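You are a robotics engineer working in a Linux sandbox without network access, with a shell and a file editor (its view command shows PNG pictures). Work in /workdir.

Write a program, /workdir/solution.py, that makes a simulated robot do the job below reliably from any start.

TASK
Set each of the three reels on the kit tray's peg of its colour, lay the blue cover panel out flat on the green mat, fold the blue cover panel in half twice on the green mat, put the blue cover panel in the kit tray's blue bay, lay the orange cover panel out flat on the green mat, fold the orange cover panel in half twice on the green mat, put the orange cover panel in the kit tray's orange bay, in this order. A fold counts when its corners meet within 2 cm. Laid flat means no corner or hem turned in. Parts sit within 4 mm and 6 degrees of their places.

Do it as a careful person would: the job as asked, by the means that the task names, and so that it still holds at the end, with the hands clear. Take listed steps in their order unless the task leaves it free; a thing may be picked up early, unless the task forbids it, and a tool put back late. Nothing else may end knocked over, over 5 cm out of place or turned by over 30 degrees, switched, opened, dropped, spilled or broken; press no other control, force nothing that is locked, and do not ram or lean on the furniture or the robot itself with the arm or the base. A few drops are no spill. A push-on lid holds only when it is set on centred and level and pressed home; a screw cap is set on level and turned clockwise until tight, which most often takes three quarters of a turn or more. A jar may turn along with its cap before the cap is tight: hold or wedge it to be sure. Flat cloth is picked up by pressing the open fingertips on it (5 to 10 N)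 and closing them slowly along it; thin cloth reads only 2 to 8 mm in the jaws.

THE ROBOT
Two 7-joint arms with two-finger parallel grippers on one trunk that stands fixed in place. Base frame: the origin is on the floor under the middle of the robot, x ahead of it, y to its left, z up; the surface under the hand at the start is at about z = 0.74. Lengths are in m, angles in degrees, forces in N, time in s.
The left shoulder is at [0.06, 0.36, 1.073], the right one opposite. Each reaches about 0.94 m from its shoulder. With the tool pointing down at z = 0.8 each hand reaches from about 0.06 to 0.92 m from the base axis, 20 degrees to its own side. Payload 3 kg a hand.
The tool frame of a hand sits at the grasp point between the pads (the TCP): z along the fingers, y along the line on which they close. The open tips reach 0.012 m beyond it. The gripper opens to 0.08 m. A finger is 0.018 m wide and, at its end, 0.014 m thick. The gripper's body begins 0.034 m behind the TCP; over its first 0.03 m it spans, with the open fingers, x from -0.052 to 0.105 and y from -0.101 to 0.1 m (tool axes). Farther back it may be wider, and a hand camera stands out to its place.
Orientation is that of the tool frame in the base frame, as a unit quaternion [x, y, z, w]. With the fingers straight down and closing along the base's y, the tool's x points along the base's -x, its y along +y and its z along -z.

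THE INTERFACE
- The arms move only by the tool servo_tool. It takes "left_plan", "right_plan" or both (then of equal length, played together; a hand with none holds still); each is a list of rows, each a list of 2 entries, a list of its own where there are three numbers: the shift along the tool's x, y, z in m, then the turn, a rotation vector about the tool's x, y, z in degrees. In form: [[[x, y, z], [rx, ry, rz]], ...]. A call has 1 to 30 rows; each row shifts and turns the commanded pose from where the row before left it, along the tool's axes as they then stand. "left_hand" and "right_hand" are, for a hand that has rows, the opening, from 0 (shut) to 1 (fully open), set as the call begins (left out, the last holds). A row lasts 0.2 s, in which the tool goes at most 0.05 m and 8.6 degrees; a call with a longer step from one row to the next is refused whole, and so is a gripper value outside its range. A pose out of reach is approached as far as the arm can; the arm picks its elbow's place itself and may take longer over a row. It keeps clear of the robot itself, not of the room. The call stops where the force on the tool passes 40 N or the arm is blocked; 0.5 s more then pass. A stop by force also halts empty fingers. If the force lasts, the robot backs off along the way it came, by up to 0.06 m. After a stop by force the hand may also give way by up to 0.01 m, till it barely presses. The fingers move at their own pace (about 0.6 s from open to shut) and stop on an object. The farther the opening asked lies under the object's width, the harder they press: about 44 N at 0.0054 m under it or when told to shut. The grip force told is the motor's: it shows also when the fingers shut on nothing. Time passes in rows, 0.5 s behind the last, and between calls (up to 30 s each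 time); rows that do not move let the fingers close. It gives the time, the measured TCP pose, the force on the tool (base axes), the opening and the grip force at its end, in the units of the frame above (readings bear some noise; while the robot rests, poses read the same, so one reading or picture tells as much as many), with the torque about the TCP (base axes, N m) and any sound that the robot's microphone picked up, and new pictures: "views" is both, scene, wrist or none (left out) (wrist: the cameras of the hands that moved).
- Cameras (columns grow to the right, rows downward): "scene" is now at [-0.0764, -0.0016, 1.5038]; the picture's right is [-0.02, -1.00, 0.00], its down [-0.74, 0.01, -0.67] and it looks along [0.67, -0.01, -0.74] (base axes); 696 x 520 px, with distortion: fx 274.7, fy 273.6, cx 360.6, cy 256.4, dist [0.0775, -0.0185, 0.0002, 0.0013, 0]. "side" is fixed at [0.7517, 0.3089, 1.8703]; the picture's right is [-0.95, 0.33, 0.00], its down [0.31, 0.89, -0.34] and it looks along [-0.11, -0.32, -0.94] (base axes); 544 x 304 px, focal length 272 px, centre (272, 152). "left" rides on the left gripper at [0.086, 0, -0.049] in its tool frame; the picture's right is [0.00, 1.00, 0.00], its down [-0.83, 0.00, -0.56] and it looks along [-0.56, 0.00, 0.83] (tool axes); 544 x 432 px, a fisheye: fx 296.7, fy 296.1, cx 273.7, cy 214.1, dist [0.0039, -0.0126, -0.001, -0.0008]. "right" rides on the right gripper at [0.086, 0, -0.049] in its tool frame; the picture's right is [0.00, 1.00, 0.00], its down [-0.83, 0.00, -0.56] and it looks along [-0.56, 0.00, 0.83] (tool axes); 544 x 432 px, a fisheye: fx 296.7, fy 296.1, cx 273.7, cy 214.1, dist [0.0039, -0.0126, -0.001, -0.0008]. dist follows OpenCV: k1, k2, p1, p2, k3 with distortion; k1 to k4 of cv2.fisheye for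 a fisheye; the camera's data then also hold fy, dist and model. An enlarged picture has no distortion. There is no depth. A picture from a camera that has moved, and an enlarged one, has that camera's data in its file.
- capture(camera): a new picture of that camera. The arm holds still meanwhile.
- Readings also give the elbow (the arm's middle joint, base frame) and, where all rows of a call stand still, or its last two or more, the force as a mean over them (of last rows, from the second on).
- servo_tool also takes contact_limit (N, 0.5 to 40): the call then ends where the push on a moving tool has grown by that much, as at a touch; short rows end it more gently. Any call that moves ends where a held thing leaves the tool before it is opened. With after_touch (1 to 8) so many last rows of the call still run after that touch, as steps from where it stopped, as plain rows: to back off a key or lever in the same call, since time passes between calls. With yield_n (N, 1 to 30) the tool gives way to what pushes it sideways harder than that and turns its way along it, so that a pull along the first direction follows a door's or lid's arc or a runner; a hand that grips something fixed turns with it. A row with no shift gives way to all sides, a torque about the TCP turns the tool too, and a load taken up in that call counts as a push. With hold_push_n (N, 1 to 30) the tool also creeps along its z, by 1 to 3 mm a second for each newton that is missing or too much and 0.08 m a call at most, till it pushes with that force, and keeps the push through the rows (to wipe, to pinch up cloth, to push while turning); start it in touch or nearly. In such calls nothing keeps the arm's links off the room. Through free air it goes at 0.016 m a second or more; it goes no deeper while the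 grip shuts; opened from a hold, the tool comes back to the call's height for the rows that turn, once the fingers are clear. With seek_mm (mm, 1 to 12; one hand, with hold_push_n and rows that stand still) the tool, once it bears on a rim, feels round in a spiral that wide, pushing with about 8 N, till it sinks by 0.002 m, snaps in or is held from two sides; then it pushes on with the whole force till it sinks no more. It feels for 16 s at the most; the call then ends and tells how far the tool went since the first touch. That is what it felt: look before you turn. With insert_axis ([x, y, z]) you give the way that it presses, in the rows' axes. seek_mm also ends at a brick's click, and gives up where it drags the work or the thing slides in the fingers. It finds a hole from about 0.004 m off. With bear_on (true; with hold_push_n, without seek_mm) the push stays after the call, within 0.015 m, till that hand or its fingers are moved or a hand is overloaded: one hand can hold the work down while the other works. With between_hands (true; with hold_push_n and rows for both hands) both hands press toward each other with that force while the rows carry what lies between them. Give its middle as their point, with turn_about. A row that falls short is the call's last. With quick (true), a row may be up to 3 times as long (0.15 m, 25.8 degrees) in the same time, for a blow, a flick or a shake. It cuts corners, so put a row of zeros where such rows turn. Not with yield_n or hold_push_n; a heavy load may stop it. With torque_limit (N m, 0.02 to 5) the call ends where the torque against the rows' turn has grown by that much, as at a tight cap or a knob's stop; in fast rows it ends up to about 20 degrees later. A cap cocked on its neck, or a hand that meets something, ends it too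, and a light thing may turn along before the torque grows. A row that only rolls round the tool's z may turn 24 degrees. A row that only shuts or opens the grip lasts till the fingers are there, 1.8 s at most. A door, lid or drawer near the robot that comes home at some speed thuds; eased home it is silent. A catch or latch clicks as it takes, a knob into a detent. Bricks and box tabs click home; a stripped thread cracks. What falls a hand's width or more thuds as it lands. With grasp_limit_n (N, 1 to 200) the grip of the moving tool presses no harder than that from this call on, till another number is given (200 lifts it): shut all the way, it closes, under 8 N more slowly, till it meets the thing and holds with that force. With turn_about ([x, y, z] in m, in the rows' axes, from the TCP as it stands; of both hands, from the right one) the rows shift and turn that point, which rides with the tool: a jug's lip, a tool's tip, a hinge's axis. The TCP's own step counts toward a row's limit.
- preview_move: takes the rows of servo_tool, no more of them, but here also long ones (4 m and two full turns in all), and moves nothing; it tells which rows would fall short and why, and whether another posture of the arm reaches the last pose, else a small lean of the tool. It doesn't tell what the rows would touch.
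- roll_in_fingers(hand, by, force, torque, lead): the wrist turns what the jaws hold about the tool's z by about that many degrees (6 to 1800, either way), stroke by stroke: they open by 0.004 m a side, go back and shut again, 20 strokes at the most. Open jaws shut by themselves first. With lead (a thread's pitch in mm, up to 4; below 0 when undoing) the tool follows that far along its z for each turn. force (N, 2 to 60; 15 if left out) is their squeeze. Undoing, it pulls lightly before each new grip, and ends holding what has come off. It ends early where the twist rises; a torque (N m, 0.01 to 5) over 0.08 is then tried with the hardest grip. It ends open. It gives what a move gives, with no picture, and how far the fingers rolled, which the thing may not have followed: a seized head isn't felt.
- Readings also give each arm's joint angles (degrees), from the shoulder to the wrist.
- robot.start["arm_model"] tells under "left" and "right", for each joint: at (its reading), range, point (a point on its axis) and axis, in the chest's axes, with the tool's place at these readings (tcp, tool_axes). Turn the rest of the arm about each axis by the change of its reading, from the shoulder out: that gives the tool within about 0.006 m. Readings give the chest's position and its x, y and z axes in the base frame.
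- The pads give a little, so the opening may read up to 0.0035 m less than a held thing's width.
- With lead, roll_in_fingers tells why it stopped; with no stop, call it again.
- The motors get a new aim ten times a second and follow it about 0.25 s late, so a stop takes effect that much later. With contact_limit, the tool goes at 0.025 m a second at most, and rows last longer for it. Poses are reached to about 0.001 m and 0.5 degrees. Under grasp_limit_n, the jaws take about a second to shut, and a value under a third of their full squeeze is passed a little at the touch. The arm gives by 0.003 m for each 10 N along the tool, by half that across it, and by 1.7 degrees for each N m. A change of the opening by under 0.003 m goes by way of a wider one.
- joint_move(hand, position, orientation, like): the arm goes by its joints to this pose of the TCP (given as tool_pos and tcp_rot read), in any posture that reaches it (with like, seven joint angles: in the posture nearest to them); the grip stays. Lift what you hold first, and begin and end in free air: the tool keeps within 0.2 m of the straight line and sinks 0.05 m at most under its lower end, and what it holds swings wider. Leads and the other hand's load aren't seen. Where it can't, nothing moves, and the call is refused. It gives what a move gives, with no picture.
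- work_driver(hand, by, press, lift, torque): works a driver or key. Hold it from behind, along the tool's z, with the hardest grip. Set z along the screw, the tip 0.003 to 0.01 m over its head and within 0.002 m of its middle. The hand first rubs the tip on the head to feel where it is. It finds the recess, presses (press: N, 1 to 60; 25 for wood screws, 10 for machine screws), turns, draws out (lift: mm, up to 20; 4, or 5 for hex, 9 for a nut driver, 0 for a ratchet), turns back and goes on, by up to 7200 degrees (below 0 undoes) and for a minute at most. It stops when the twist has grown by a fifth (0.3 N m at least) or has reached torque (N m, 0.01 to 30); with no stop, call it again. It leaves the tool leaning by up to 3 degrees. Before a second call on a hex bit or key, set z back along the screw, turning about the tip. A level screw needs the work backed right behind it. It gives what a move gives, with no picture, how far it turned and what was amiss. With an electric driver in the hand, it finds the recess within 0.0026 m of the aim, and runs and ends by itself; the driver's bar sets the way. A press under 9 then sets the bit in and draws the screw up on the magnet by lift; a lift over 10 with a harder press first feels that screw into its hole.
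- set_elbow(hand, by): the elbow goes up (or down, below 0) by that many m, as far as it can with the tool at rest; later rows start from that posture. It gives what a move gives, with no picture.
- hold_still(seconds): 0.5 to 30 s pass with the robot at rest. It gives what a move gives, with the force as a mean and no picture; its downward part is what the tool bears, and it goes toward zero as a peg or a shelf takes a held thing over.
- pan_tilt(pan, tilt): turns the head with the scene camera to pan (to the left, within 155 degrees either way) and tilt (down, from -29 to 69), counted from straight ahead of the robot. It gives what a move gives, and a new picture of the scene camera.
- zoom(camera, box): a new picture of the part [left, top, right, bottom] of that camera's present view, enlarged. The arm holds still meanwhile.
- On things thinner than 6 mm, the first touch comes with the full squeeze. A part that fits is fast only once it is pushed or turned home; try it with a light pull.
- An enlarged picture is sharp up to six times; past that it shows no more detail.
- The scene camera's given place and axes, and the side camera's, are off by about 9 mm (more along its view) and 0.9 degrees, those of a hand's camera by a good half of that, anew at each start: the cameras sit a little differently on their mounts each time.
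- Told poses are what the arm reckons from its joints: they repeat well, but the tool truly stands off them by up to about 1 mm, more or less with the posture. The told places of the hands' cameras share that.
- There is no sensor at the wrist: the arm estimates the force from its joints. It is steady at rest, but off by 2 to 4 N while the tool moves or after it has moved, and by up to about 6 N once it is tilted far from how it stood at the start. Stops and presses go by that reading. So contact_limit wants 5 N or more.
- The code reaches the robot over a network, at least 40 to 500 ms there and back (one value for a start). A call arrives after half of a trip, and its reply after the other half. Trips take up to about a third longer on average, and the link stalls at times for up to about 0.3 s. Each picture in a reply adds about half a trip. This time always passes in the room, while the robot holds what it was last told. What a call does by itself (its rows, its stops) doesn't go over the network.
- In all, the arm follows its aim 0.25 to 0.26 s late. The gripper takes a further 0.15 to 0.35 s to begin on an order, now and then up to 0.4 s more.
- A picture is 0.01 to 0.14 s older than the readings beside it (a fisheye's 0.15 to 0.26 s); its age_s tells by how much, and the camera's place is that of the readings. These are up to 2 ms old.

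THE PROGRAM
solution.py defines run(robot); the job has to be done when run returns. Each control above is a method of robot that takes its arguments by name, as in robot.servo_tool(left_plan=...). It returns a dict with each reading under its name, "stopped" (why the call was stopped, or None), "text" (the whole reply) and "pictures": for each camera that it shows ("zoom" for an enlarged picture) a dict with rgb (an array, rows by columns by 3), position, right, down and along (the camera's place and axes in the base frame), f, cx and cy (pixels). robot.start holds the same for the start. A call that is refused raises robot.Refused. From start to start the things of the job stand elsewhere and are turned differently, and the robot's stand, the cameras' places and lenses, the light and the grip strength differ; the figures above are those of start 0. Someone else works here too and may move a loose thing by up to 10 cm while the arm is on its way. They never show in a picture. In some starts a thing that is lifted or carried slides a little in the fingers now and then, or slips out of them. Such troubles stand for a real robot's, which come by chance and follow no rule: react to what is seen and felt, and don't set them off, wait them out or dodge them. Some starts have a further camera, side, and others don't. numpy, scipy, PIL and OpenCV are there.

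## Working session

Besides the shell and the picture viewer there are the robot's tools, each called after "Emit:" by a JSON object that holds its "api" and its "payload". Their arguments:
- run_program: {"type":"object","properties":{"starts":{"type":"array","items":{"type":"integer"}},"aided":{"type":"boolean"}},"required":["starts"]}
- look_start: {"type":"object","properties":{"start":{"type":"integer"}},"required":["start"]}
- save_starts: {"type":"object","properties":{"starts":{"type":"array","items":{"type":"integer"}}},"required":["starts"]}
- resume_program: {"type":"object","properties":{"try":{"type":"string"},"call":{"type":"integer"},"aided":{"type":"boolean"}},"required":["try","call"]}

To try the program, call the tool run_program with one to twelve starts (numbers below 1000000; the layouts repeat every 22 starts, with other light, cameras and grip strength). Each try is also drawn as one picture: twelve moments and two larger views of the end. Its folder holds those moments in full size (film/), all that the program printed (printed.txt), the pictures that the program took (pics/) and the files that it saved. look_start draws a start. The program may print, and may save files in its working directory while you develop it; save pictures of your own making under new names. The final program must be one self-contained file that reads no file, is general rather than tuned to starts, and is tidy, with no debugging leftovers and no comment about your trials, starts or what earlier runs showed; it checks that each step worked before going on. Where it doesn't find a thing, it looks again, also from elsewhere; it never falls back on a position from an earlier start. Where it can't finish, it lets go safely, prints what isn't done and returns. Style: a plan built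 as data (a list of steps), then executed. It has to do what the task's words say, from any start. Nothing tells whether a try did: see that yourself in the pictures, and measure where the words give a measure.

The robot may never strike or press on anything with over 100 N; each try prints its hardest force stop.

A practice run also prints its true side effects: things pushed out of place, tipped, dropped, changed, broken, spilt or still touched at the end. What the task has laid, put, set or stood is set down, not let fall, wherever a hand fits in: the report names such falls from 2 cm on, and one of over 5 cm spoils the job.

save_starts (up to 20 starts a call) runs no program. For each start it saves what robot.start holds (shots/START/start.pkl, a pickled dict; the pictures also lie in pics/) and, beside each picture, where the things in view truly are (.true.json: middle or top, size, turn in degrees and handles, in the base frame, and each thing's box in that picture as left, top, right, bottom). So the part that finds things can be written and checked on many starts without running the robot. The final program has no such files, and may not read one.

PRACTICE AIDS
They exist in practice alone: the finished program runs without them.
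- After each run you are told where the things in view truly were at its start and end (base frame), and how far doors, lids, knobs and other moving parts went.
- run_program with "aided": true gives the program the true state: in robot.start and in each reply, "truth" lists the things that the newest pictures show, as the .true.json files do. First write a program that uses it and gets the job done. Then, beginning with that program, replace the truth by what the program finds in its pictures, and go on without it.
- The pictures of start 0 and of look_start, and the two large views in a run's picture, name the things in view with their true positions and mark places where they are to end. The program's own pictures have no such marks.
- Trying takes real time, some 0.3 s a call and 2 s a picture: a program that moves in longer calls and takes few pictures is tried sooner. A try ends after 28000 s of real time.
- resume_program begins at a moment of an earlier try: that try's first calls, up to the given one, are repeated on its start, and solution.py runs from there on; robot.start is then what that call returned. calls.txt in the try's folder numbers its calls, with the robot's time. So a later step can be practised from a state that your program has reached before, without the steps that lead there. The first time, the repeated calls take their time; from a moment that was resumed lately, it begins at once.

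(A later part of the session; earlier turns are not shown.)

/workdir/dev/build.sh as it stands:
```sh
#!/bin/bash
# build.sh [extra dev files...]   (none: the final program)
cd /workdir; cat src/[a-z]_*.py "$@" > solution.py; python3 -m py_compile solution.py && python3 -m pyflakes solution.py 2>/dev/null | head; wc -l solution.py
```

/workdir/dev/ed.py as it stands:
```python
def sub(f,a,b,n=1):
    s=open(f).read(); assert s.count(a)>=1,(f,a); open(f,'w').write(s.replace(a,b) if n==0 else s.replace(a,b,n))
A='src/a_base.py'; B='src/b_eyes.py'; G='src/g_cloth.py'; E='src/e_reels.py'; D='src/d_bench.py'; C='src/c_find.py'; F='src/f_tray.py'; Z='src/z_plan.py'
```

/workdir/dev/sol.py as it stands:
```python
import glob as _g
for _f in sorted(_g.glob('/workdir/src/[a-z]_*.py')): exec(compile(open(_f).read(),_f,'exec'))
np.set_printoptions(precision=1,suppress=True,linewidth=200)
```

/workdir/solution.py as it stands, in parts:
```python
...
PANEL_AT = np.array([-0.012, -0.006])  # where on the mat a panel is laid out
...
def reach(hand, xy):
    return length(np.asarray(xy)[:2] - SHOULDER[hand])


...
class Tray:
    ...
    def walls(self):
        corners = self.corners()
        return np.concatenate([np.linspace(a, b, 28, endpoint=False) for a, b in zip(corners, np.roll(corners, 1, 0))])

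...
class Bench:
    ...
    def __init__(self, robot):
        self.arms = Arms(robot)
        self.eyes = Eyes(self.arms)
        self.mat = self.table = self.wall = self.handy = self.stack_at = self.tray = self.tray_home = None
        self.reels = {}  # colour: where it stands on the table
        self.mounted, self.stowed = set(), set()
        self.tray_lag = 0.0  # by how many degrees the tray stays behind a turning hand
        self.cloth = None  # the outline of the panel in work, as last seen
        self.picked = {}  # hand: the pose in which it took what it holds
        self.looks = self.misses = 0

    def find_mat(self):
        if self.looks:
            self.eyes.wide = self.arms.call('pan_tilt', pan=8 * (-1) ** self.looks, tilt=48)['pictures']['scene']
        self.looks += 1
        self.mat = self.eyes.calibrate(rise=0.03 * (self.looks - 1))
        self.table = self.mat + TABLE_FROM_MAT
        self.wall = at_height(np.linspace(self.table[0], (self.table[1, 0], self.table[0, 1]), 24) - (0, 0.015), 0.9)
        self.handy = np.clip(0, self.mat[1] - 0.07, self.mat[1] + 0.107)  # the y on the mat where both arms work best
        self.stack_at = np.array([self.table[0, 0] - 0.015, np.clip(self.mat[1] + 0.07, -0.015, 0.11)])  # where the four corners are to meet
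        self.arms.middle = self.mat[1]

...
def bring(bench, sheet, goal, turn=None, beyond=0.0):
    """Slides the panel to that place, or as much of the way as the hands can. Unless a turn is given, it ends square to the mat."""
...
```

```bash
cd /workdir && grep -E "STOP|press|pinch|see orange|jm l" runs/086_start2/trace.txt | sed -n '/./p' | grep -B3 -A1 -E "STOP|pinch" | cut -c1-190 | head -40; grep -n "PANEL_AT" src/*.py | cut -c1-150
```

```text
[5 t8 w9] jm l [30, -4, 4, 143, 0, 41, -56] [0.109, 0.3251, 1.394] err 0,1,0
[7 t11 w12] jm l [-24, -18, -1, 126, 0, 72, -69] [0.0431, 0.3541, 1.3991] err 0,-0,0
[12 t20 w24] jm l [-30, -12, -2, 121, 0, 72, -76] [0.07, 0.368, 1.399] err 0,-0,0
[25 t43 w58] STOP mount_reel row 3 (right hand): it sank and bears again, or is held from two side r:116,-388,52 y68 r0.50 F0 w48.0
[63 t92 w134] see orange @176,319 yaw 10.0 size 295,347 area 0.988 diag 432,445 | F open 1.0 348,175,-2 281,509,-2 3,461,0 71,127,0 top3
--
[108 t174 w267] press r:51,-37,13 y3 r0.58 F5 w79.6 j6 [31]
[117 t188 w287] jm l [-44, 56, 92, 155, -90, 66, -63] [0.304, 0.4831, 1.2519] err 0,0,-1
[120 t192 w294] press l:-136,-11,15 y-177 r0.39 F6 w38.6 r:113,1,14 y183 r0.65 F8 w39.0 j6 [62, 44]
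[122 t197 w311] pinch l:-137,-12,15 y-177 r0.39 F14 w1.6 r:114,3,14 y183 r0.65 F5 w2.0
[128 t216 w360] jm l [-30, -12, -2, 121, 0, 72, -76] [0.0709, 0.368, 1.399] err 0,-1,0
--
[245 t435 w1112] see orange @-16,-1 yaw 1.3 size 297,350 area 1.002 diag 436,448 | F open 1.0 134,-168,0 117,173,0 -164,167,1 -148,-173,0 top2
[246 t435 w1113] see orange @-16,-1 yaw 1.3 size 297,350 area 1.002 diag 436,448 | F open 1.0 134,-168,0 117,173,0 -164,167,1 -148,-173,0 top2
[249 t444 w1120] jm l [-45, 56, 93, 157, -90, 67, -63] [0.302, 0.4871, 1.252] err 0,-0,-0
[254 t451 w1132] STOP sink row 2 (left hand): the force on the tool passed its limit at 40 N (th l:-151,-7,16 y-178 r0.38 F-1 w38.6 r:100,-0,15 y182 r0.64 F2 w38.6
[256 t454 w1140] STOP sink row 7 (left hand): the force on the tool passed its limit at 40 N (th l:-152,-7,15 y-178 r0.38 F5 w38.6 r:100,-0,15 y181 r0.64 F0 w38.6
[259 t459 w1153] STOP sink row 4 (left hand): the force on the tool passed its limit at 40 N (th l:-152,-7,16 y-179 r0.38 F1 w38.6 r:99,-0,15 y181 r0.64 F0 w38.6
[263 t465 w1165] press l:-151,-7,15 y-178 r0.38 F15 w38.6 r:100,-0,14 y181 r0.64 F9 w38.6 j6 [61, 42]
[264 t466 w1168] STOP pinch row 1 (left hand): the force on the tool passed its limit at 40 N (th l:-152,-7,15 y-179 r0.38 F-1 w26.9 r:100,-0,15 y181 r0.64 F2 w27.3
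[265 t467 w1171] pinch TROUBLE the fingers did not get hold of the cloth l:-152,-7,15 y-179 r0.38 F0 w0.0 r:100,-0,15 y181 r0.64 F2 w0.0
[271 t478 w1186] jm l [-33, -12, 2, 120, 1, 72, -77] [0.0729, 0.3651, 1.3991] err -0,0,-0
[272 t478 w1187] see orange @-16,-2 yaw 1.2 size 297,349 area 1.003 diag 436,449 | F open 1.0 134,-168,0 117,173,0 -165,166,1 -148,-173,0 top2
[275 t486 w1194] jm l [-45, 56, 92, 157, -90, 66, -63] [0.3021, 0.486, 1.252] err 0,0,0
[278 t490 w1201] press l:-152,-7,15 y-179 r0.38 F8 w39.0 r:100,-1,14 y181 r0.64 F7 w39.0 j6 [62, 42]
[279 t494 w1212] STOP pinch row 1 (left hand): the force on the tool passed its limit at 40 N (th l:-152,-7,15 y-179 r0.38 F0 w0.0 r:101,-0,15 y181 r0.64 F2 w2.0
[280 t495 w1216] pinch TROUBLE the fingers did not get hold of the cloth l:-152,-7,15 y-179 r0.38 F1 w0.0 r:101,-0,15 y182 r0.64 F2 w2.0
[288 t508 w1239] jm l [-31, -12, 0, 121, 0, 72, -76] [0.0702, 0.3671, 1.3989] err 0,-0,-0
[289 t508 w1240] see orange @-7,-3 yaw 0.9 size 305,340 area 0.950 diag 421,434 | F open 0.98 141,-153,0 128,151,0 -154,165,1 -140,-173,0 top23
[292 t517 w1249] jm l [-45, 56, 92, 157, -90, 66, -63] [0.3028, 0.4861, 1.252] err 0,-0,0
[297 t524 w1268] STOP sink row 4 (left hand): the force on the tool passed its limit at 40 N (th l:-150,-8,16 y-179 r0.38 F0 w39.0 r:111,-3,14 y181 r0.65 F1 w39.0
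[301 t529 w1280] STOP sink row 1 (left hand): the force on the tool passed its limit at 40 N (th l:-151,-8,16 y-179 r0.38 F-0 w39.0 r:111,-3,14 y181 r0.65 F1 w38.6
[305 t534 w1295] STOP sink row 4 (left hand): the force on the tool passed its limit at 40 N (th l:-151,-8,15 y-179 r0.38 F6 w39.0 r:111,-3,15 y181 r0.65 F2 w38.6
[308 t539 w1312] STOP sink row 4 (left hand): the force on the tool passed its limit at 40 N (th l:-150,-8,16 y-179 r0.38 F-0 w39.0 r:111,-3,15 y181 r0.65 F2 w38.6
[312 t545 w1329] STOP sink row 4 (left hand): the force on the tool passed its limit at 40 N (th l:-151,-8,15 y-179 r0.38 F2 w39.0 r:111,-3,14 y181 r0.65 F1 w38.6
[314 t548 w1338] STOP sink row 7 (left hand): the force on the tool passed its limit at 40 N (th l:-151,-8,16 y-179 r0.38 F1 w39.0 r:111,-3,14 y181 r0.65 F1 w38.6
[314 t548 w1338] press TROUBLE the fingertips do not come to rest on the cloth l:-151,-8,16 y-179 r0.38 F1 w39.0 r:111,-3,14 y181 r0.65 F1 w38.6
[314 t548 w1338] pinch TROUBLE the fingertips do not come to rest on the cloth l:-151,-8,16 y-179 r0.38 F1 w39.0 r:111,-3,14 y181 r0.65 F1 w38.6
[320 t560 w1360] jm l [-31, -12, 0, 121, 0, 72, -76] [0.0699, 0.3668, 1.399] err -0,-0,-1
[321 t560 w1361] see orange @-7,-3 yaw 0.9 size 306,340 area 0.950 diag 421,434 | F open 0.98 141,-153,0 128,151,0 -154,165,1 -140,-173,0 top23
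src/a_base.py:16:PANEL_AT = np.array([-0.012, -0.006])  # where on the mat a panel is laid out
src/f_tray.py:45:    return ((np.abs(tray.walls() - bench.mat - PANEL_AT) - PANEL / 2).max(1).min() > 0.012 + margin
src/g_cloth.py:173:        elif abs(x - PANEL_AT[0]) < 0.04 and y < 0.335:
src/g_cloth.py:174:            bring(bench, sheet, mat + PANEL_AT)
src/g_cloth.py:176:            bring(bench, sheet, mat + (PANEL_AT[0] - 0.008, min(y, 0.315)))
```

```bash
cd /workdir && python3 - <<'EOF'
exec(open('dev/ed.py').read())
sub(D,"self.handy = self.stack_at =","self.handy = self.lay_at = self.stack_at =")
sub(D,"        self.handy = np.clip(0,","        cramped = reach('left', self.mat - (0.15, 0)) < 0.42  # so near its shoulder, the left hand cannot press steadily\n        self.lay_at = self.mat + PANEL_AT + cramped * np.array([0.016, -0.015])\n        self.handy = np.clip(0,")
sub(F,"tray.walls() - bench.mat - PANEL_AT)","tray.walls() - bench.lay_at)")
sub(G,"bring(bench, sheet, mat + PANEL_AT)","bring(bench, sheet, bench.lay_at)")
EOF
dev/build.sh; timeout 40 python3 dev/mock.py 2 8 2>&1 | cut -c1-150; dev/build.sh; grep -nE "TUNE|DEV|trace|[^_]open\(" solution.py; sed -n '/^def see_open/,/recess = /p' solution.py; sed -n '/^def fold_again/,/SPLAY, TABLE_Z) for/p' solution.py;  cp -r src dev/src_v15
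```

```text
1390 solution.py
2 mat [44.   6.5] tray [ 12. -39.] 68 [clear 1 [ 12 -40] 71] [near 0 [ 12 -40] 71] f2 l0.28-0.55/64 r0.28-0.51/69 stow r0.49-0.72/112
    [clear 2 [ 13 -36] -71] [near 0 [ 13 -36] -71] f2 l0.28-0.55/64 r0.28-0.51/69 stow r0.49-0.70/86
    [back 2 [ 12 -39] 68] 2.0s
8 mat [54.  -3.5] tray [  6. -33.] -90 [clear 1 [  6 -33] 90] [near 0 [  6 -33] 90] f2 l0.34-0.68/61 r0.34-0.55/55 stow r0.45-0.74/95
    [clear 1 [  6 -33] -90] [near 0 [  6 -33] -90] f2 l0.34-0.68/61 r0.34-0.55/55 stow r0.45-0.74/95
    [back 0 [  6 -33] -90] 0.8s
1390 solution.py
def see_open(bench, colour):
    """The outline of the open panel on the mat. A pleat that a missed pinch has left in it is drawn out first."""
    for _ in range(4):
        bench.arms.park()
        sheet = see_panel(bench, colour, whole_table=False)
        if sheet.area > 0.93 * PANEL.prod():
            return sheet
        if sheet.area < 0.7 * PANEL.prod():
            break
        bring(bench, sheet, sheet.middle + (0, 0.035 if sheet.middle[1] < bench.mat[1] - 0.012 else -0.035))
    raise DeadEnd(f'the {colour} panel does not lie open')


def fold_once(bench, colour):
    """Lifts the panel by both ends of its middle line and lays it down doubled: the crease to the left,
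    and the near hem, with both its layers, a little over the table's edge."""
    arms, sheet = bench.arms, see_open(bench, colour)
    recess = sheet.local(sheet.corners[[0, 3]])[:, 0] - sheet.local(sheet.edge(sheet.middle, sheet.yaw + 180))[0]
def fold_again(bench, colour):
    """Lifts the doubled panel by its near hem, trails it back onto the mat aslant, and folds the held hem onto the free one.
    All four corners then lie together, a little over the table's edge."""
    arms, sheet, rim = bench.arms, see_folded(bench, colour, 1, 0), bench.table[0, 0]
    near, far = sheet.corners[:2]
    holds = side_by_side(np.array([rim, near[1] + 0.021 + SPAN / 2]), 0, TABLE_Z)
    grips = {hand: turned(hold.edge - near, -heading(far - near)) for hand, hold in holds.items()}
    aim = bench.stack_at
    hem, shear = (np.interp(heading(far - near), (-7, 0), ends) for ends in ((0.008, 0.014), (0.009, 0.006)))
    aslant = lambda tip, share: {hand: Hold(tip + turned((share * (grip[0] + hem), grip[1]), SKEW), SKEW, SKEW - 90 * SIDE[hand],
                                            SPLAY, TABLE_Z) for hand, grip in grips.items()}
```

Emit:
{"api": "run_program", "payload": {"starts": [310,311,312,313,314,315,316,317,318,319], "aided": false}}

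```text
start 310: the program ran to its end; ended at 717 s after 379 calls; force stops 0; side effects: none; picture: runs/090_start310/film.png
truly, at the start (base frame, m): kit tray middle [0.556, -0.322, 0.775], turned 68.0 degrees; orange thread reel middle [0.707, -0.012, 0.765], turned -157.0 degrees; blue thread reel middle [0.518, 0.053, 0.767], turned -137.0 degrees; elastic reel middle [0.524, -0.054, 0.759], turned 80.0 degrees; blue cover panel middle [0.36, 0.404, 0.739], its own corners [[0.219, 0.562, 0.695], [0.236, 0.224, 0.735], [0.516, 0.25, 0.744], [0.473, 0.589, 0.741]], 100% lying open; green mat top [0.44, 0.065, 0.742], turned -90.0 degrees; kit tray's blue bay top [0.663, -0.365, 0.744], turned 68.0 degrees; orange cover panel middle [0.611, 0.384, 0.741], its own corners [[0.788, 0.239, 0.74], [0.721, 0.573, 0.74], [0.443, 0.525, 0.742], [0.51, 0.192, 0.742]], 100% lying open; kit tray's orange bay top [0.449, -0.278, 0.744], turned 68.0 degrees
truly, at the end (base frame, m): kit tray middle [0.555, -0.323, 0.775], turned 67.0 degrees; orange thread reel middle [0.585, -0.252, 0.791], turned -159.0 degrees; blue thread reel middle [0.525, -0.396, 0.791], turned -142.0 degrees; elastic reel middle [0.554, -0.324, 0.783], turned 83.0 degrees; blue cover panel middle [0.66, -0.364, 0.752], its own corners [[0.755, -0.33, 0.748], [0.748, -0.326, 0.75], [0.753, -0.332, 0.744], [0.752, -0.333, 0.748]], 26% lying open; green mat top [0.44, 0.065, 0.742], turned -90.0 degrees; kit tray's blue bay top [0.661, -0.368, 0.744], turned 67.0 degrees; orange cover panel middle [0.451, -0.275, 0.748], its own corners [[0.375, -0.333, 0.746], [0.386, -0.31, 0.745], [0.353, -0.32, 0.744], [0.362, -0.328, 0.748]], 29% lying open; kit tray's orange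 bay top [0.448, -0.278, 0.744], turned 67.0 degrees
set reel 3 of 3 on its peg: the jaws missed the orange reel
fold the blue panel in half: the fingers did not get hold of the cloth
put the orange panel in its bay: the fingers missed a layer
The job is done.

start 311: the program ran to its end; ended at 116 s after 72 calls; force stops 0; side effects: none; picture: runs/090_start311/film.png
truly, at the start (base frame, m): kit tray middle [0.55, -0.21, 0.777], turned -4.0 degrees; orange thread reel middle [0.819, -0.009, 0.765], turned -60.0 degrees; blue thread reel middle [0.723, 0.074, 0.765], turned 174.0 degrees; elastic reel middle [0.781, -0.124, 0.757], turned 43.0 degrees; blue cover panel middle [0.46, 0.274, 0.739], its own corners [[0.326, 0.45, 0.714], [0.33, 0.109, 0.714], [0.597, 0.103, 0.742], [0.594, 0.445, 0.742]], 100% lying open; green mat top [0.54, -0.035, 0.742], turned -90.0 degrees; kit tray's blue bay top [0.542, -0.325, 0.746], turned -4.0 degrees; orange cover panel middle [0.687, 0.26, 0.741], its own corners [[0.863, 0.114, 0.74], [0.798, 0.449, 0.74], [0.52, 0.402, 0.743], [0.585, 0.068, 0.742]], 100% lying open; kit tray's orange bay top [0.557, -0.094, 0.746], turned -4.0 degrees
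truly, at the end (base frame, m): kit tray middle [0.55, -0.21, 0.777], turned -4.0 degrees; orange thread reel middle [0.819, -0.009, 0.765], turned -60.0 degrees; blue thread reel middle [0.723, 0.074, 0.765], turned 174.0 degrees; elastic reel middle [0.55, -0.209, 0.785], turned 6.0 degrees; blue cover panel middle [0.46, 0.274, 0.739], its own corners [[0.326, 0.45, 0.714], [0.33, 0.109, 0.714], [0.597, 0.103, 0.742], [0.594, 0.445, 0.742]], 100% lying open; green mat top [0.54, -0.035, 0.742], turned -90.0 degrees; kit tray's blue bay top [0.542, -0.325, 0.746], turned -4.0 degrees; orange cover panel middle [0.687, 0.26, 0.741], its own corners [[0.863, 0.114, 0.74], [0.798, 0.449, 0.74], [0.52, 0.402, 0.743], [0.585, 0.068, 0.742]], 100% lying open; kit tray's orange bay top [0.557, -0.094, 0.746], turned -4.0 degrees
set reel 1 of 3 on its peg: the black reel does not sit on its peg
set reel 1 of 3 on its peg: the hand met something on its way to the black reel
set reel 1 of 3 on its peg: the hand met something on its way to the black reel
set reel 1 of 3 on its peg: the hand met something on its way to the black reel
set reel 1 of 3 on its peg: the hand met something on its way to the black reel
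set reel 1 of 3 on its peg: the hand met something on its way to the black reel
Not done: set reel 1 of 3 on its peg; set reel 2 of 3 on its peg; set reel 3 of 3 on its peg; make room for the blue panel; lay the blue panel out flat on the mat; fold the blue panel in half; fold the blue panel in half again; have the blue bay within reach; put the blue panel in its bay; see the blue panel lie folded in its bay; make room for the orange panel; lay the orange panel out flat on the mat; fold the orange panel in half; fold the orange panel in half again; have the orange bay within reach; put the orange panel in its bay; see the orange panel lie folded in its bay; put the tray back

start 312: the program ran to its end; ended at 620 s after 332 calls; force stops 0; side effects: none; picture: runs/090_start312/film.png
truly, at the start (base frame, m): kit tray middle [0.611, -0.382, 0.775], turned 113.0 degrees; orange thread reel middle [0.543, -0.133, 0.767], turned -99.0 degrees; blue thread reel middle [0.846, 0.064, 0.765], turned -121.0 degrees; elastic reel middle [0.831, -0.036, 0.757], turned 49.0 degrees; blue cover panel middle [0.405, 0.334, 0.739], its own corners [[0.269, 0.498, 0.696], [0.283, 0.159, 0.721], [0.555, 0.174, 0.742], [0.525, 0.514, 0.742]], 99% lying open; green mat top [0.49, 0.015, 0.742], turned -90.0 degrees; kit tray's blue bay top [0.717, -0.337, 0.744], turned 113.0 degrees; orange cover panel middle [0.693, 0.365, 0.741], its own corners [[0.784, 0.154, 0.74], [0.878, 0.482, 0.74], [0.609, 0.567, 0.741], [0.516, 0.24, 0.741]], 100% lying open; kit tray's orange bay top [0.504, -0.427, 0.744], turned 113.0 degrees
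truly, at the end (base frame, m): kit tray middle [0.61, -0.385, 0.775], turned 112.0 degrees; orange thread reel middle [0.581, -0.313, 0.791], turned -101.0 degrees; blue thread reel middle [0.64, -0.457, 0.791], turned -134.0 degrees; elastic reel middle [0.611, -0.385, 0.783], turned 51.0 degrees; blue cover panel middle [0.712, -0.348, 0.752], its own corners [[0.761, -0.258, 0.744], [0.751, -0.26, 0.749], [0.756, -0.258, 0.744], [0.761, -0.264, 0.745]], 26% lying open; green mat top [0.49, 0.015, 0.742], turned -90.0 degrees; kit tray's blue bay top [0.717, -0.341, 0.744], turned 112.0 degrees; orange cover panel middle [0.505, -0.431, 0.751], its own corners [[0.45, -0.52, 0.744], [0.446, -0.508, 0.745], [0.446, -0.513, 0.745], [0.459, -0.518, 0.748]], 26% lying open; kit tray's orange bay top [0.503, -0.428, 0.744], turned 112.0 degrees
set reel 3 of 3 on its peg: the hand met something on its way to the blue reel
The job is done.

start 313: the program ran to its end; ended at 781 s after 396 calls; force stops 1, the hardest at 40 N; side effects: none; picture: runs/090_start313/film.png
truly, at the start (base frame, m): kit tray middle [0.591, -0.384, 0.775], turned 96.0 degrees; orange thread reel middle [0.84, -0.034, 0.765], turned -39.0 degrees; blue thread reel middle [0.811, -0.141, 0.765], turned -64.0 degrees; elastic reel middle [0.573, -0.107, 0.759], turned 40.0 degrees; blue cover panel middle [0.472, 0.314, 0.74], its own corners [[0.322, 0.482, 0.723], [0.337, 0.142, 0.737], [0.618, 0.15, 0.744], [0.598, 0.491, 0.741]], 100% lying open; green mat top [0.54, -0.035, 0.742], turned -90.0 degrees; kit tray's blue bay top [0.706, -0.372, 0.744], turned 96.0 degrees; orange cover panel middle [0.741, 0.312, 0.741], its own corners [[0.843, 0.107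, 0.74], [0.92, 0.439, 0.74], [0.647, 0.51, 0.741], [0.57, 0.178, 0.741]], 100% lying open; kit tray's orange bay top [0.476, -0.396, 0.744], turned 96.0 degrees
truly, at the end (base frame, m): kit tray middle [0.592, -0.391, 0.775], turned 96.0 degrees; orange thread reel middle [0.583, -0.313, 0.791], turned -84.0 degrees; blue thread reel middle [0.6, -0.468, 0.791], turned -144.0 degrees; elastic reel middle [0.591, -0.391, 0.783], turned 36.0 degrees; blue cover panel middle [0.699, -0.392, 0.75], its own corners [[0.77, -0.318, 0.745], [0.765, -0.318, 0.746], [0.77, -0.32, 0.744], [0.778, -0.334, 0.745]], 27% lying open; green mat top [0.54, -0.035, 0.742], turned -90.0 degrees; kit tray's blue bay top [0.707, -0.378, 0.744], turned 96.0 degrees; orange cover panel middle [0.485, -0.396, 0.748], its own corners [[0.426, -0.478, 0.744], [0.425, -0.468, 0.746], [0.416, -0.477, 0.744], [0.427, -0.482, 0.749]], 28% lying open; kit tray's orange bay top [0.477, -0.403, 0.744], turned 96.0 degrees
set reel 2 of 3 on its peg: a move was stopped in row 14 (right hand): the held thing left the tool; the commanded pose is now the measured one
set reel 3 of 3 on its peg: a move was stopped in row 5 (right hand): the held thing left the tool; the commanded pose is now the measured one
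set reel 3 of 3 on its peg: the orange reel is no longer where it was
lay the orange panel out flat on the mat: the fingers did not get hold of the cloth
The job is done.

start 314: the program ran to its end; ended at 734 s after 327 calls; force stops 0; side effects: none; picture: runs/090_start314/film.png
truly, at the start (base frame, m): kit tray middle [0.602, -0.413, 0.775], turned -95.0 degrees; orange thread reel middle [0.634, -0.15, 0.765], turned 151.0 degrees; blue thread reel middle [0.659, -0.08, 0.765], turned -173.0 degrees; elastic reel middle [0.727, 0.016, 0.757], turned 134.0 degrees; blue cover panel middle [0.361, 0.309, 0.739], its own corners [[0.219, 0.458, 0.688], [0.246, 0.123, 0.738], [0.524, 0.163, 0.74], [0.465, 0.499, 0.741]], 100% lying open; green mat top [0.44, -0.035, 0.742], turned -90.0 degrees; kit tray's blue bay top [0.487, -0.403, 0.744], turned -95.0 degrees; orange cover panel middle [0.625, 0.292, 0.741], its own corners [[0.743, 0.096, 0.74], [0.793, 0.433, 0.74], [0.515, 0.482, 0.741], [0.466, 0.145, 0.742]], 100% lying open; kit tray's orange bay top [0.717, -0.423, 0.744], turned -95.0 degrees
truly, at the end (base frame, m): kit tray middle [0.595, -0.419, 0.775], turned -97.0 degrees; orange thread reel middle [0.586, -0.496, 0.791], turned 155.0 degrees; blue thread reel middle [0.605, -0.342, 0.791], turned -175.0 degrees; elastic reel middle [0.596, -0.419, 0.783], turned 128.0 degrees; blue cover panel middle [0.49, -0.405, 0.75], its own corners [[0.406, -0.471, 0.763], [0.416, -0.476, 0.76], [0.425, -0.463, 0.753], [0.427, -0.46, 0.751]], 26% lying open; green mat top [0.44, -0.035, 0.742], turned -90.0 degrees; kit tray's blue bay top [0.481, -0.404, 0.744], turned -97.0 degrees; orange cover panel middle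 [0.702, -0.432, 0.748], its own corners [[0.773, -0.372, 0.747], [0.774, -0.389, 0.744], [0.787, -0.375, 0.744], [0.778, -0.358, 0.753]], 29% lying open; kit tray's orange bay top [0.71, -0.434, 0.744], turned -97.0 degrees
truly, parts that move: top grey cabinet drawer slides from 0 (shut) to 315 (open) mm: 0 at the start, 0 to 0 on the way, 0 at the end
The job is done.

start 315: the program ran to its end; ended at 601 s after 317 calls; force stops 0; side effects: none; picture: runs/090_start315/film.png
truly, at the start (base frame, m): kit tray middle [0.491, -0.407, 0.775], turned 106.0 degrees; orange thread reel middle [0.509, -0.159, 0.767], turned 70.0 degrees; blue thread reel middle [0.547, -0.031, 0.767], turned -47.0 degrees; elastic reel middle [0.657, -0.113, 0.757], turned 174.0 degrees; blue cover panel middle [0.362, 0.304, 0.74], its own corners [[0.224, 0.468, 0.702], [0.232, 0.128, 0.732], [0.512, 0.144, 0.743], [0.482, 0.484, 0.741]], 100% lying open; green mat top [0.44, -0.035, 0.742], turned -90.0 degrees; kit tray's blue bay top [0.602, -0.376, 0.744], turned 106.0 degrees; orange cover panel middle [0.615, 0.27, 0.741], its own corners [[0.791, 0.124, 0.74], [0.726, 0.459, 0.74], [0.448, 0.412, 0.742], [0.513, 0.078, 0.742]], 100% lying open; kit tray's orange bay top [0.38, -0.438, 0.744], turned 106.0 degrees
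truly, at the end (base frame, m): kit tray middle [0.49, -0.41, 0.775], turned 105.0 degrees; orange thread reel middle [0.469, -0.336, 0.791], turned 76.0 degrees; blue thread reel middle [0.511, -0.486, 0.791], turned -50.0 degrees; elastic reel middle [0.49, -0.411, 0.783], turned 166.0 degrees; blue cover panel middle [0.607, -0.376, 0.749], its own corners [[0.661, -0.289, 0.746], [0.651, -0.291, 0.749], [0.655, -0.284, 0.744], [0.656, -0.29, 0.747]], 27% lying open; green mat top [0.44, -0.035, 0.742], turned -90.0 degrees; kit tray's blue bay top [0.601, -0.38, 0.744], turned 105.0 degrees; orange cover panel middle [0.384, -0.44, 0.748], its own corners [[0.346, -0.527, 0.748], [0.342, -0.523, 0.75], [0.338, -0.531, 0.744], [0.342, -0.537, 0.756]], 29% lying open; kit tray's orange bay top [0.379, -0.441, 0.744], turned 105.0 degrees
The job is done.

start 316: the program ran to its end; ended at 608 s after 304 calls; force stops 1, the hardest at 40 N; side effects: none; picture: runs/090_start316/film.png
truly, at the start (base frame, m): kit tray middle [0.598, -0.368, 0.775], turned -91.0 degrees; orange thread reel middle [0.756, -0.038, 0.765], turned -32.0 degrees; blue thread reel middle [0.804, -0.129, 0.765], turned -44.0 degrees; elastic reel middle [0.602, -0.143, 0.759], turned -58.0 degrees; blue cover panel middle [0.476, 0.296, 0.741], its own corners [[0.338, 0.479, 0.739], [0.328, 0.138, 0.728], [0.606, 0.119, 0.742], [0.619, 0.46, 0.741]], 100% lying open; green mat top [0.54, -0.035, 0.742], turned -90.0 degrees; kit tray's blue bay top [0.483, -0.366, 0.744], turned -91.0 degrees; orange cover panel middle [0.737, 0.227, 0.741], its own corners [[0.856, 0.031, 0.74], [0.904, 0.368, 0.74], [0.627, 0.416, 0.741], [0.578, 0.079, 0.742]],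 100% lying open; kit tray's orange bay top [0.714, -0.369, 0.744], turned -91.0 degrees
truly, at the end (base frame, m): kit tray middle [0.599, -0.365, 0.775], turned -90.0 degrees; orange thread reel middle [0.599, -0.444, 0.791], turned -26.0 degrees; blue thread reel middle [0.598, -0.287, 0.791], turned -47.0 degrees; elastic reel middle [0.599, -0.365, 0.783], turned -65.0 degrees; blue cover panel middle [0.479, -0.367, 0.75], its own corners [[0.414, -0.442, 0.753], [0.423, -0.446, 0.761], [0.424, -0.439, 0.745], [0.422, -0.435, 0.746]], 26% lying open; green mat top [0.54, -0.035, 0.742], turned -90.0 degrees; kit tray's blue bay top [0.484, -0.366, 0.744], turned -90.0 degrees; orange cover panel middle [0.714, -0.366, 0.748], its own corners [[0.776, -0.289, 0.744], [0.778, -0.302, 0.748], [0.787, -0.296, 0.744], [0.779, -0.285, 0.749]], 28% lying open; kit tray's orange bay top [0.715, -0.364, 0.744], turned -90.0 degrees
The job is done.

start 317: the program ran to its end; ended at 670 s after 345 calls; force stops 0; side effects: none; picture: runs/090_start317/film.png
truly, at the start (base frame, m): kit tray middle [0.647, -0.317, 0.776], turned -132.0 degrees; orange thread reel middle [0.7, 0.163, 0.765], turned 152.0 degrees; blue thread reel middle [0.532, 0.018, 0.767], turned -61.0 degrees; elastic reel middle [0.765, 0.017, 0.757], turned 91.0 degrees; blue cover panel middle [0.421, 0.371, 0.74], its own corners [[0.292, 0.561, 0.74], [0.277, 0.222, 0.71], [0.54, 0.187, 0.744], [0.571, 0.527, 0.741]], 100% lying open; green mat top [0.49, 0.015, 0.742], turned -90.0 degrees; kit tray's blue bay top [0.561, -0.239, 0.746], turned -132.0 degrees; orange cover panel middle [0.69, 0.361, 0.741], its own corners [[0.771, 0.148, 0.74], [0.878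, 0.472, 0.74], [0.612, 0.566, 0.741], [0.51, 0.24, 0.741]], 100% lying open; kit tray's orange bay top [0.732, -0.394, 0.745], turned -132.0 degrees
truly, at the end (base frame, m): kit tray middle [0.64, -0.32, 0.776], turned -136.0 degrees; orange thread reel middle [0.584, -0.374, 0.792], turned 152.0 degrees; blue thread reel middle [0.696, -0.267, 0.793], turned -70.0 degrees; elastic reel middle [0.64, -0.32, 0.784], turned 91.0 degrees; blue cover panel middle [0.564, -0.244, 0.751], its own corners [[0.461, -0.235, 0.746], [0.466, -0.242, 0.748], [0.463, -0.24, 0.746], [0.468, -0.23, 0.747]], 27% lying open; green mat top [0.49, 0.015, 0.742], turned -90.0 degrees; kit tray's blue bay top [0.56, -0.236, 0.746], turned -136.0 degrees; orange cover panel middle [0.711, -0.407, 0.749], its own corners [[0.811, -0.4, 0.745], [0.804, -0.412, 0.747], [0.814, -0.417, 0.745], [0.813, -0.4, 0.747]], 29% lying open; kit tray's orange bay top [0.719, -0.404, 0.745], turned -136.0 degrees
The job is done.

start 318: the program ran to its end; ended at 644 s after 354 calls; force stops 0; side effects: none; picture: runs/090_start318/film.png
truly, at the start (base frame, m): kit tray middle [0.695, -0.374, 0.776], turned 92.0 degrees; orange thread reel middle [0.848, -0.078, 0.765], turned 99.0 degrees; blue thread reel middle [0.784, -0.01, 0.765], turned 16.0 degrees; elastic reel middle [0.612, -0.151, 0.759], turned 82.0 degrees; blue cover panel middle [0.507, 0.22, 0.739], its own corners [[0.377, 0.388, 0.7], [0.382, 0.048, 0.718], [0.653, 0.057, 0.742], [0.631, 0.397, 0.742]], 99% lying open; green mat top [0.59, -0.085, 0.742], turned -90.0 degrees; kit tray's blue bay top [0.81, -0.371, 0.745], turned 92.0 degrees; orange cover panel middle [0.757, 0.22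, 0.741], its own corners [[0.924, 0.063, 0.74], [0.88, 0.401, 0.74], [0.599, 0.373, 0.743], [0.643, 0.035, 0.742]], 100% lying open; kit tray's orange bay top [0.579, -0.377, 0.745], turned 92.0 degrees
truly, at the end (base frame, m): kit tray middle [0.691, -0.377, 0.776], turned 91.0 degrees; orange thread reel middle [0.69, -0.299, 0.793], turned 104.0 degrees; blue thread reel middle [0.693, -0.455, 0.791], turned 17.0 degrees; elastic reel middle [0.692, -0.377, 0.784], turned 78.0 degrees; blue cover panel middle [0.791, -0.376, 0.75], its own corners [[0.873, -0.312, 0.751], [0.863, -0.312, 0.753], [0.866, -0.306, 0.751], [0.87, -0.312, 0.75]], 28% lying open; green mat top [0.59, -0.085, 0.742], turned -90.0 degrees; kit tray's blue bay top [0.807, -0.374, 0.745], turned 91.0 degrees; orange cover panel middle [0.584, -0.377, 0.749], its own corners [[0.522, -0.448, 0.755], [0.531, -0.451, 0.754], [0.515, -0.453, 0.753], [0.531, -0.464, 0.756]], 28% lying open; kit tray's orange bay top [0.576, -0.38, 0.745], turned 91.0 degrees
set reel 3 of 3 on its peg: the jaws missed the orange reel
The job is done.

start 319: the program ran to its end; ended at 655 s after 351 calls; force stops 0; side effects: none; picture: runs/090_start319/film.png
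truly, at the start (base frame, m): kit tray middle [0.582, -0.393, 0.775], turned -100.0 degrees; orange thread reel middle [0.435, -0.108, 0.767], turned -1.0 degrees; blue thread reel middle [0.738, -0.027, 0.765], turned -67.0 degrees; elastic reel middle [0.585, -0.076, 0.759], turned -107.0 degrees; blue cover panel middle [0.424, 0.368, 0.74], its own corners [[0.282, 0.547, 0.737], [0.279, 0.206, 0.731], [0.558, 0.194, 0.743], [0.562, 0.535, 0.741]], 100% lying open; green mat top [0.49, 0.015, 0.742], turned -90.0 degrees; kit tray's blue bay top [0.468, -0.373, 0.744], turned -100.0 degrees; orange cover panel middle [0.666, 0.338, 0.741], its own corners [[0.862, 0.22, 0.741], [0.748, 0.541, 0.74], [0.48, 0.454, 0.742], [0.595, 0.133, 0.742]], 100% lying open; kit tray's orange bay top [0.696, -0.413, 0.744], turned -100.0 degrees
truly, at the end (base frame, m): kit tray middle [0.582, -0.397, 0.775], turned -100.0 degrees; orange thread reel middle [0.569, -0.473, 0.791], turned 6.0 degrees; blue thread reel middle [0.596, -0.32, 0.791], turned -85.0 degrees; elastic reel middle [0.582, -0.397, 0.783], turned -100.0 degrees; blue cover panel middle [0.47, -0.376, 0.749], its own corners [[0.384, -0.436, 0.744], [0.395, -0.441, 0.747], [0.395, -0.439, 0.745], [0.393, -0.433, 0.745]], 27% lying open; green mat top [0.49, 0.015, 0.742], turned -90.0 degrees; kit tray's blue bay top [0.468, -0.376, 0.744], turned -100.0 degrees; orange cover panel middle [0.687, -0.414, 0.747], its own corners [[0.764, -0.357, 0.744], [0.764, -0.364, 0.744], [0.774, -0.353, 0.744], [0.765, -0.345, 0.746]], 28% lying open; kit tray's orange bay top [0.695, -0.417, 0.744], turned -100.0 degrees
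set reel 1 of 3 on its peg: a move was stopped in row 7 (right hand): the held thing left the tool; the commanded pose is now the measured one
set reel 3 of 3 on its peg: a move was stopped in row 12 (right hand): the held thing left the tool; the commanded pose is now the measured one
The job is done.
```

```bash
cd /workdir && python3 - <<'EOF'
import numpy as np
R={310:([[0.755,-0.33,0.748],[0.748,-0.326,0.75],[0.753,-0.332,0.744],[0.752,-0.333,0.748]],[[0.375,-0.333,0.746],[0.386,-0.31,0.745],[0.353,-0.32,0.744],[0.362,-0.328,0.748]]),
312:([[0.761,-0.258,0.744],[0.751,-0.26,0.749],[0.756,-0.258,0.744],[0.761,-0.264,0.745]],[[0.45,-0.52,0.744],[0.446,-0.508,0.745],[0.446,-0.513,0.745],[0.459,-0.518,0.748]]),
313:([[0.77,-0.318,0.745],[0.765,-0.318,0.746],[0.77,-0.32,0.744],[0.778,-0.334,0.745]],[[0.426,-0.478,0.744],[0.425,-0.468,0.746],[0.416,-0.477,0.744],[0.427,-0.482,0.749]]),
314:([[0.406,-0.471,0.763],[0.416,-0.476,0.76],[0.425,-0.463,0.753],[0.427,-0.46,0.751]],[[0.773,-0.372,0.747],[0.774,-0.389,0.744],[0.787,-0.375,0.744],[0.778,-0.358,0.753]]),
315:([[0.661,-0.289,0.746],[0.651,-0.291,0.749],[0.655,-0.284,0.744],[0.656,-0.29,0.747]],[[0.346,-0.527,0.748],[0.342,-0.523,0.75],[0.338,-0.531,0.744],[0.342,-0.537,0.756]]),
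316:([[0.414,-0.442,0.753],[0.423,-0.446,0.761],[0.424,-0.439,0.745],[0.422,-0.435,0.746]],[[0.776,-0.289,0.744],[0.778,-0.302,0.748],[0.787,-0.296,0.744],[0.779,-0.285,0.749]]),
317:([[0.461,-0.235,0.746],[0.466,-0.242,0.748],[0.463,-0.24,0.746],[0.468,-0.23,0.747]],[[0.811,-0.4,0.745],[0.804,-0.412,0.747],[0.814,-0.417,0.745],[0.813,-0.4,0.747]]),
318:([[0.873,-0.312,0.751],[0.863,-0.312,0.753],[0.866,-0.306,0.751],[0.87,-0.312,0.75]],[[0.522,-0.448,0.755],[0.531,-0.451,0.754],[0.515,-0.453,0.753],[0.531,-0.464,0.756]]),
319:([[0.384,-0.436,0.744],[0.395,-0.441,0.747],[0.395,-0.439,0.745],[0.393,-0.433,0.745]],[[0.764,-0.357,0.744],[0.764,-0.364,0.744],[0.774,-0.353,0.744],[0.765,-0.345,0.746]])}
for n,cs in R.items():
    out=[]
    for C in cs:
        C=np.array(C)*1000; D=np.linalg.norm(C[:,None]-C[None],axis=2)
        out.append('max %.1f partners %.1f'%(D.max(),max(D[0,1],D[2,3],D[0,3],D[1,2])))
    print(n,' | '.join(out))
EOF
cat src/e_reels.py | sed -n '/^def mount_reel/,$p'; grep -n "def find_reel" -A26 src/c_find.py; ls runs/090_start311/pics | grep png | tr '\n' ' '
```

```text
310 max 9.8 partners 9.8 | max 34.5 partners 34.5
312 max 11.5 partners 11.4 | max 16.7 partners 14.2
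313 max 20.6 partners 17.9 | max 14.5 partners 13.1
314 max 26.6 partners 26.6 | max 32.5 partners 21.2
315 max 10.6 partners 10.6 | max 15.2 partners 14.0
316 max 18.6 partners 17.5 | max 17.1 partners 14.5
317 max 12.2 partners 11.2 | max 17.3 partners 17.1
318 max 10.2 partners 10.2 | max 19.6 partners 19.6
319 max 12.4 partners 12.4 | max 19.1 partners 14.9
def mount_reel(bench, colour):
    """Takes an upright reel from above and lowers it over its peg."""
    arms, xy, height = bench.arms, bench.reels[colour], REELS[colour][1]
    below = height - grip_depth(colour)
    yaw = wrap(bench.tray.yaw, easy_yaw('right', bench.tray.middle), 180)
    things = bench.obstacles(without=colour)
    grip = max((pose(xy, bench.floor(xy) + below, easy_yaw('right', xy) + turn) for turn in range(-135, 136, 15)),
               key=lambda q: min(clearance(q, things), 0.02) - 1e-5 * abs(q[3] - yaw))
    grip = take_reel(bench, 'right', colour, grip)
    above = lambda gap: pose(bench.tray.peg(colour), PEG_Z + below + gap, yaw)
    arms.go('right', pose(grip, PEG_Z + below + 0.035, grip[3]), above(0.06), step=0.035)
    if not bench.track_tray(bench.eyes.camera('right')):
        raise Trouble('the tray is no longer where it was')
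    arms.go('right', above(0.018))
    seated = above(STRIP_Z - PEG_Z - 0.004)
    for spiral in (6, 10, None):
        arms.feel('right', pose(arms.at('right'), *seated[2:]))
        if arms.at('right')[2] < seated[2] + 0.024:
            break
        if not spiral:
            arms.go('right', above(0.04))
            raise Trouble(f'the {colour} reel does not go over its peg')
        arms.wait(['right'], 3, hold_push_n=8, seek_mm=spiral)
    bench.let_go(['right'], z=0.90)
    view = bench.eyes.camera('right')
    bench.track_tray(view)
    if not reel_shows(view, colour, bench.tray.peg(colour), STRIP_Z + bench.rise(bench.tray)):
        raise Trouble(f'the {colour} reel does not sit on its peg')
    bench.mounted.add(colour)
    del bench.reels[colour]


def search_reel(bench, colour):
    """Looks for the last loose reel with a hand's camera, behind the tray's walls first. Gives where it lies, unless it stands."""
    places = [bench.tray.place((0, y)) for y in (0.09, -0.09)] + [bench.mat + (x, y) for x in (-0.05, 0.25) for y in (-0.35, 0, 0.35)]
    for xy in places:
        hand = min(HANDS, key=lambda hand: reach(hand, xy))
        over = SHOULDER[hand] + unit(xy - SHOULDER[hand]) * np.clip(reach(hand, xy), 0.45, 0.7)
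        view = bench.eyes.above(hand, over, 0.30, heading(over - SHOULDER[hand]) - 90 * SIDE[hand])
        low, high = np.clip([xy - 0.22, xy + 0.22], *bench.table)
        standing = find_reel(view, colour, low, high, MAT_Z, [bench.tray.peg(other) for other in bench.mounted])
        if standing is not None:
            bench.reels[colour] = standing
            return None
        lying = find_lying(view, colour, low, high, bench.tray)
        if lying:
            return lying
    raise Trouble(f'the {colour} reel is not to be seen')


def set_reel(bench):
    """Sets the nearest of the loose reels on its peg. One that has fallen over is stood up first."""
    view = spot_reels(bench)
    for colour in sorted(REELS.keys() - bench.mounted - bench.reels.keys()):
        lying = find_lying(view, colour, *bench.table, bench.tray) or not bench.reels and search_reel(bench, colour)
        if lying:
            stand_reel(bench, view, colour, lying[0])
            view = spot_reels(bench)
    if not bench.reels:
        raise Trouble('no reel stands on the table')
    colour = min(bench.reels, key=lambda c: reach('right', bench.reels[c]))
    while reach('right', bench.reels[colour]) > REACH:
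        fetch_reel(bench, view, colour)
    mount_reel(bench, colour)
95:def find_reel(view, colour, low, high, foot, others=()):
96-    """The middle of an upright reel, by the dark bore in its white top, or None. Those at the other places do not count."""
97-    chart = Chart(view, np.asarray(low) - 0.02, np.asarray(high) + 0.02, foot + REELS[colour][1], 0.001)
98-    white = cv2.GaussianBlur(chart.rgb.min(-1), (0, 0), 1.5)
99-    around = np.min([np.roll(white, np.int32(np.round(step)), (0, 1)) for step in ring(11)], 0)
100-    depth = ((around - white) / (around + 20))[20:-20, 20:-20]
101-    peaks = np.argwhere((depth > 0.2) & (depth == cv2.dilate(depth, chart.disc(0.02))))
102-    for row, column in sorted(peaks + 20, key=lambda p: -depth[p[0] - 20, p[1] - 20]):
103-        patch = np.s_[row - 9:row + 10, column - 9:column + 10]
104-        dark = np.clip(0.7 * around[row, column] + 0.3 * white[row, column] - white[patch], 0, None) * chart.disc(0.018)
105-        xy = np.average(chart.xy[patch].reshape(-1, 2), 0, np.minimum(dark, 0.5 * dark.max()).ravel())
106-        if reel_shows(view, colour, xy, foot) and all(length(xy - other) > 0.03 for other in others):
107-            return xy
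108-    return None
109-
110-
111-def find_lying(view, colour, low, high, tray):
112-    """The middle and the axis of a reel on its side, by its thread, or None. Exact only when seen from above."""
113-    radius, height = REELS[colour]
114-    chart = Chart(view, low, high, MAT_Z + radius, 0.001)
115-    for rim in chart.outlines(chart.opened(chart.closed(chart.mask(colour), 0.003), 0.012)):
116-        xy, size, yaw = cv2.minAreaRect(np.float32(rim))
117-        if 0.016 < min(size) and max(size) < 0.085 and length(xy - tray.peg(colour)) > 0.03:
118-            return np.array(xy), yaw + 90 * ((size[0] > size[1]) != (height > 2 * radius))
119-    return None
120-
121-
000_left.png 000_right.png 000_scene.png 000_side.png 004_scene.png 005_zoom.png 007_left.png 011_right.png 014_right.png 016_zoom.png 019_right.png 025_right.png 032_right.png 035_zoom.png 037_right.png 046_zoom.png 049_right.png 057_zoom.png 060_right.png 068_zoom.png 071_right.png 079_zoom.png 082_right.png 
```

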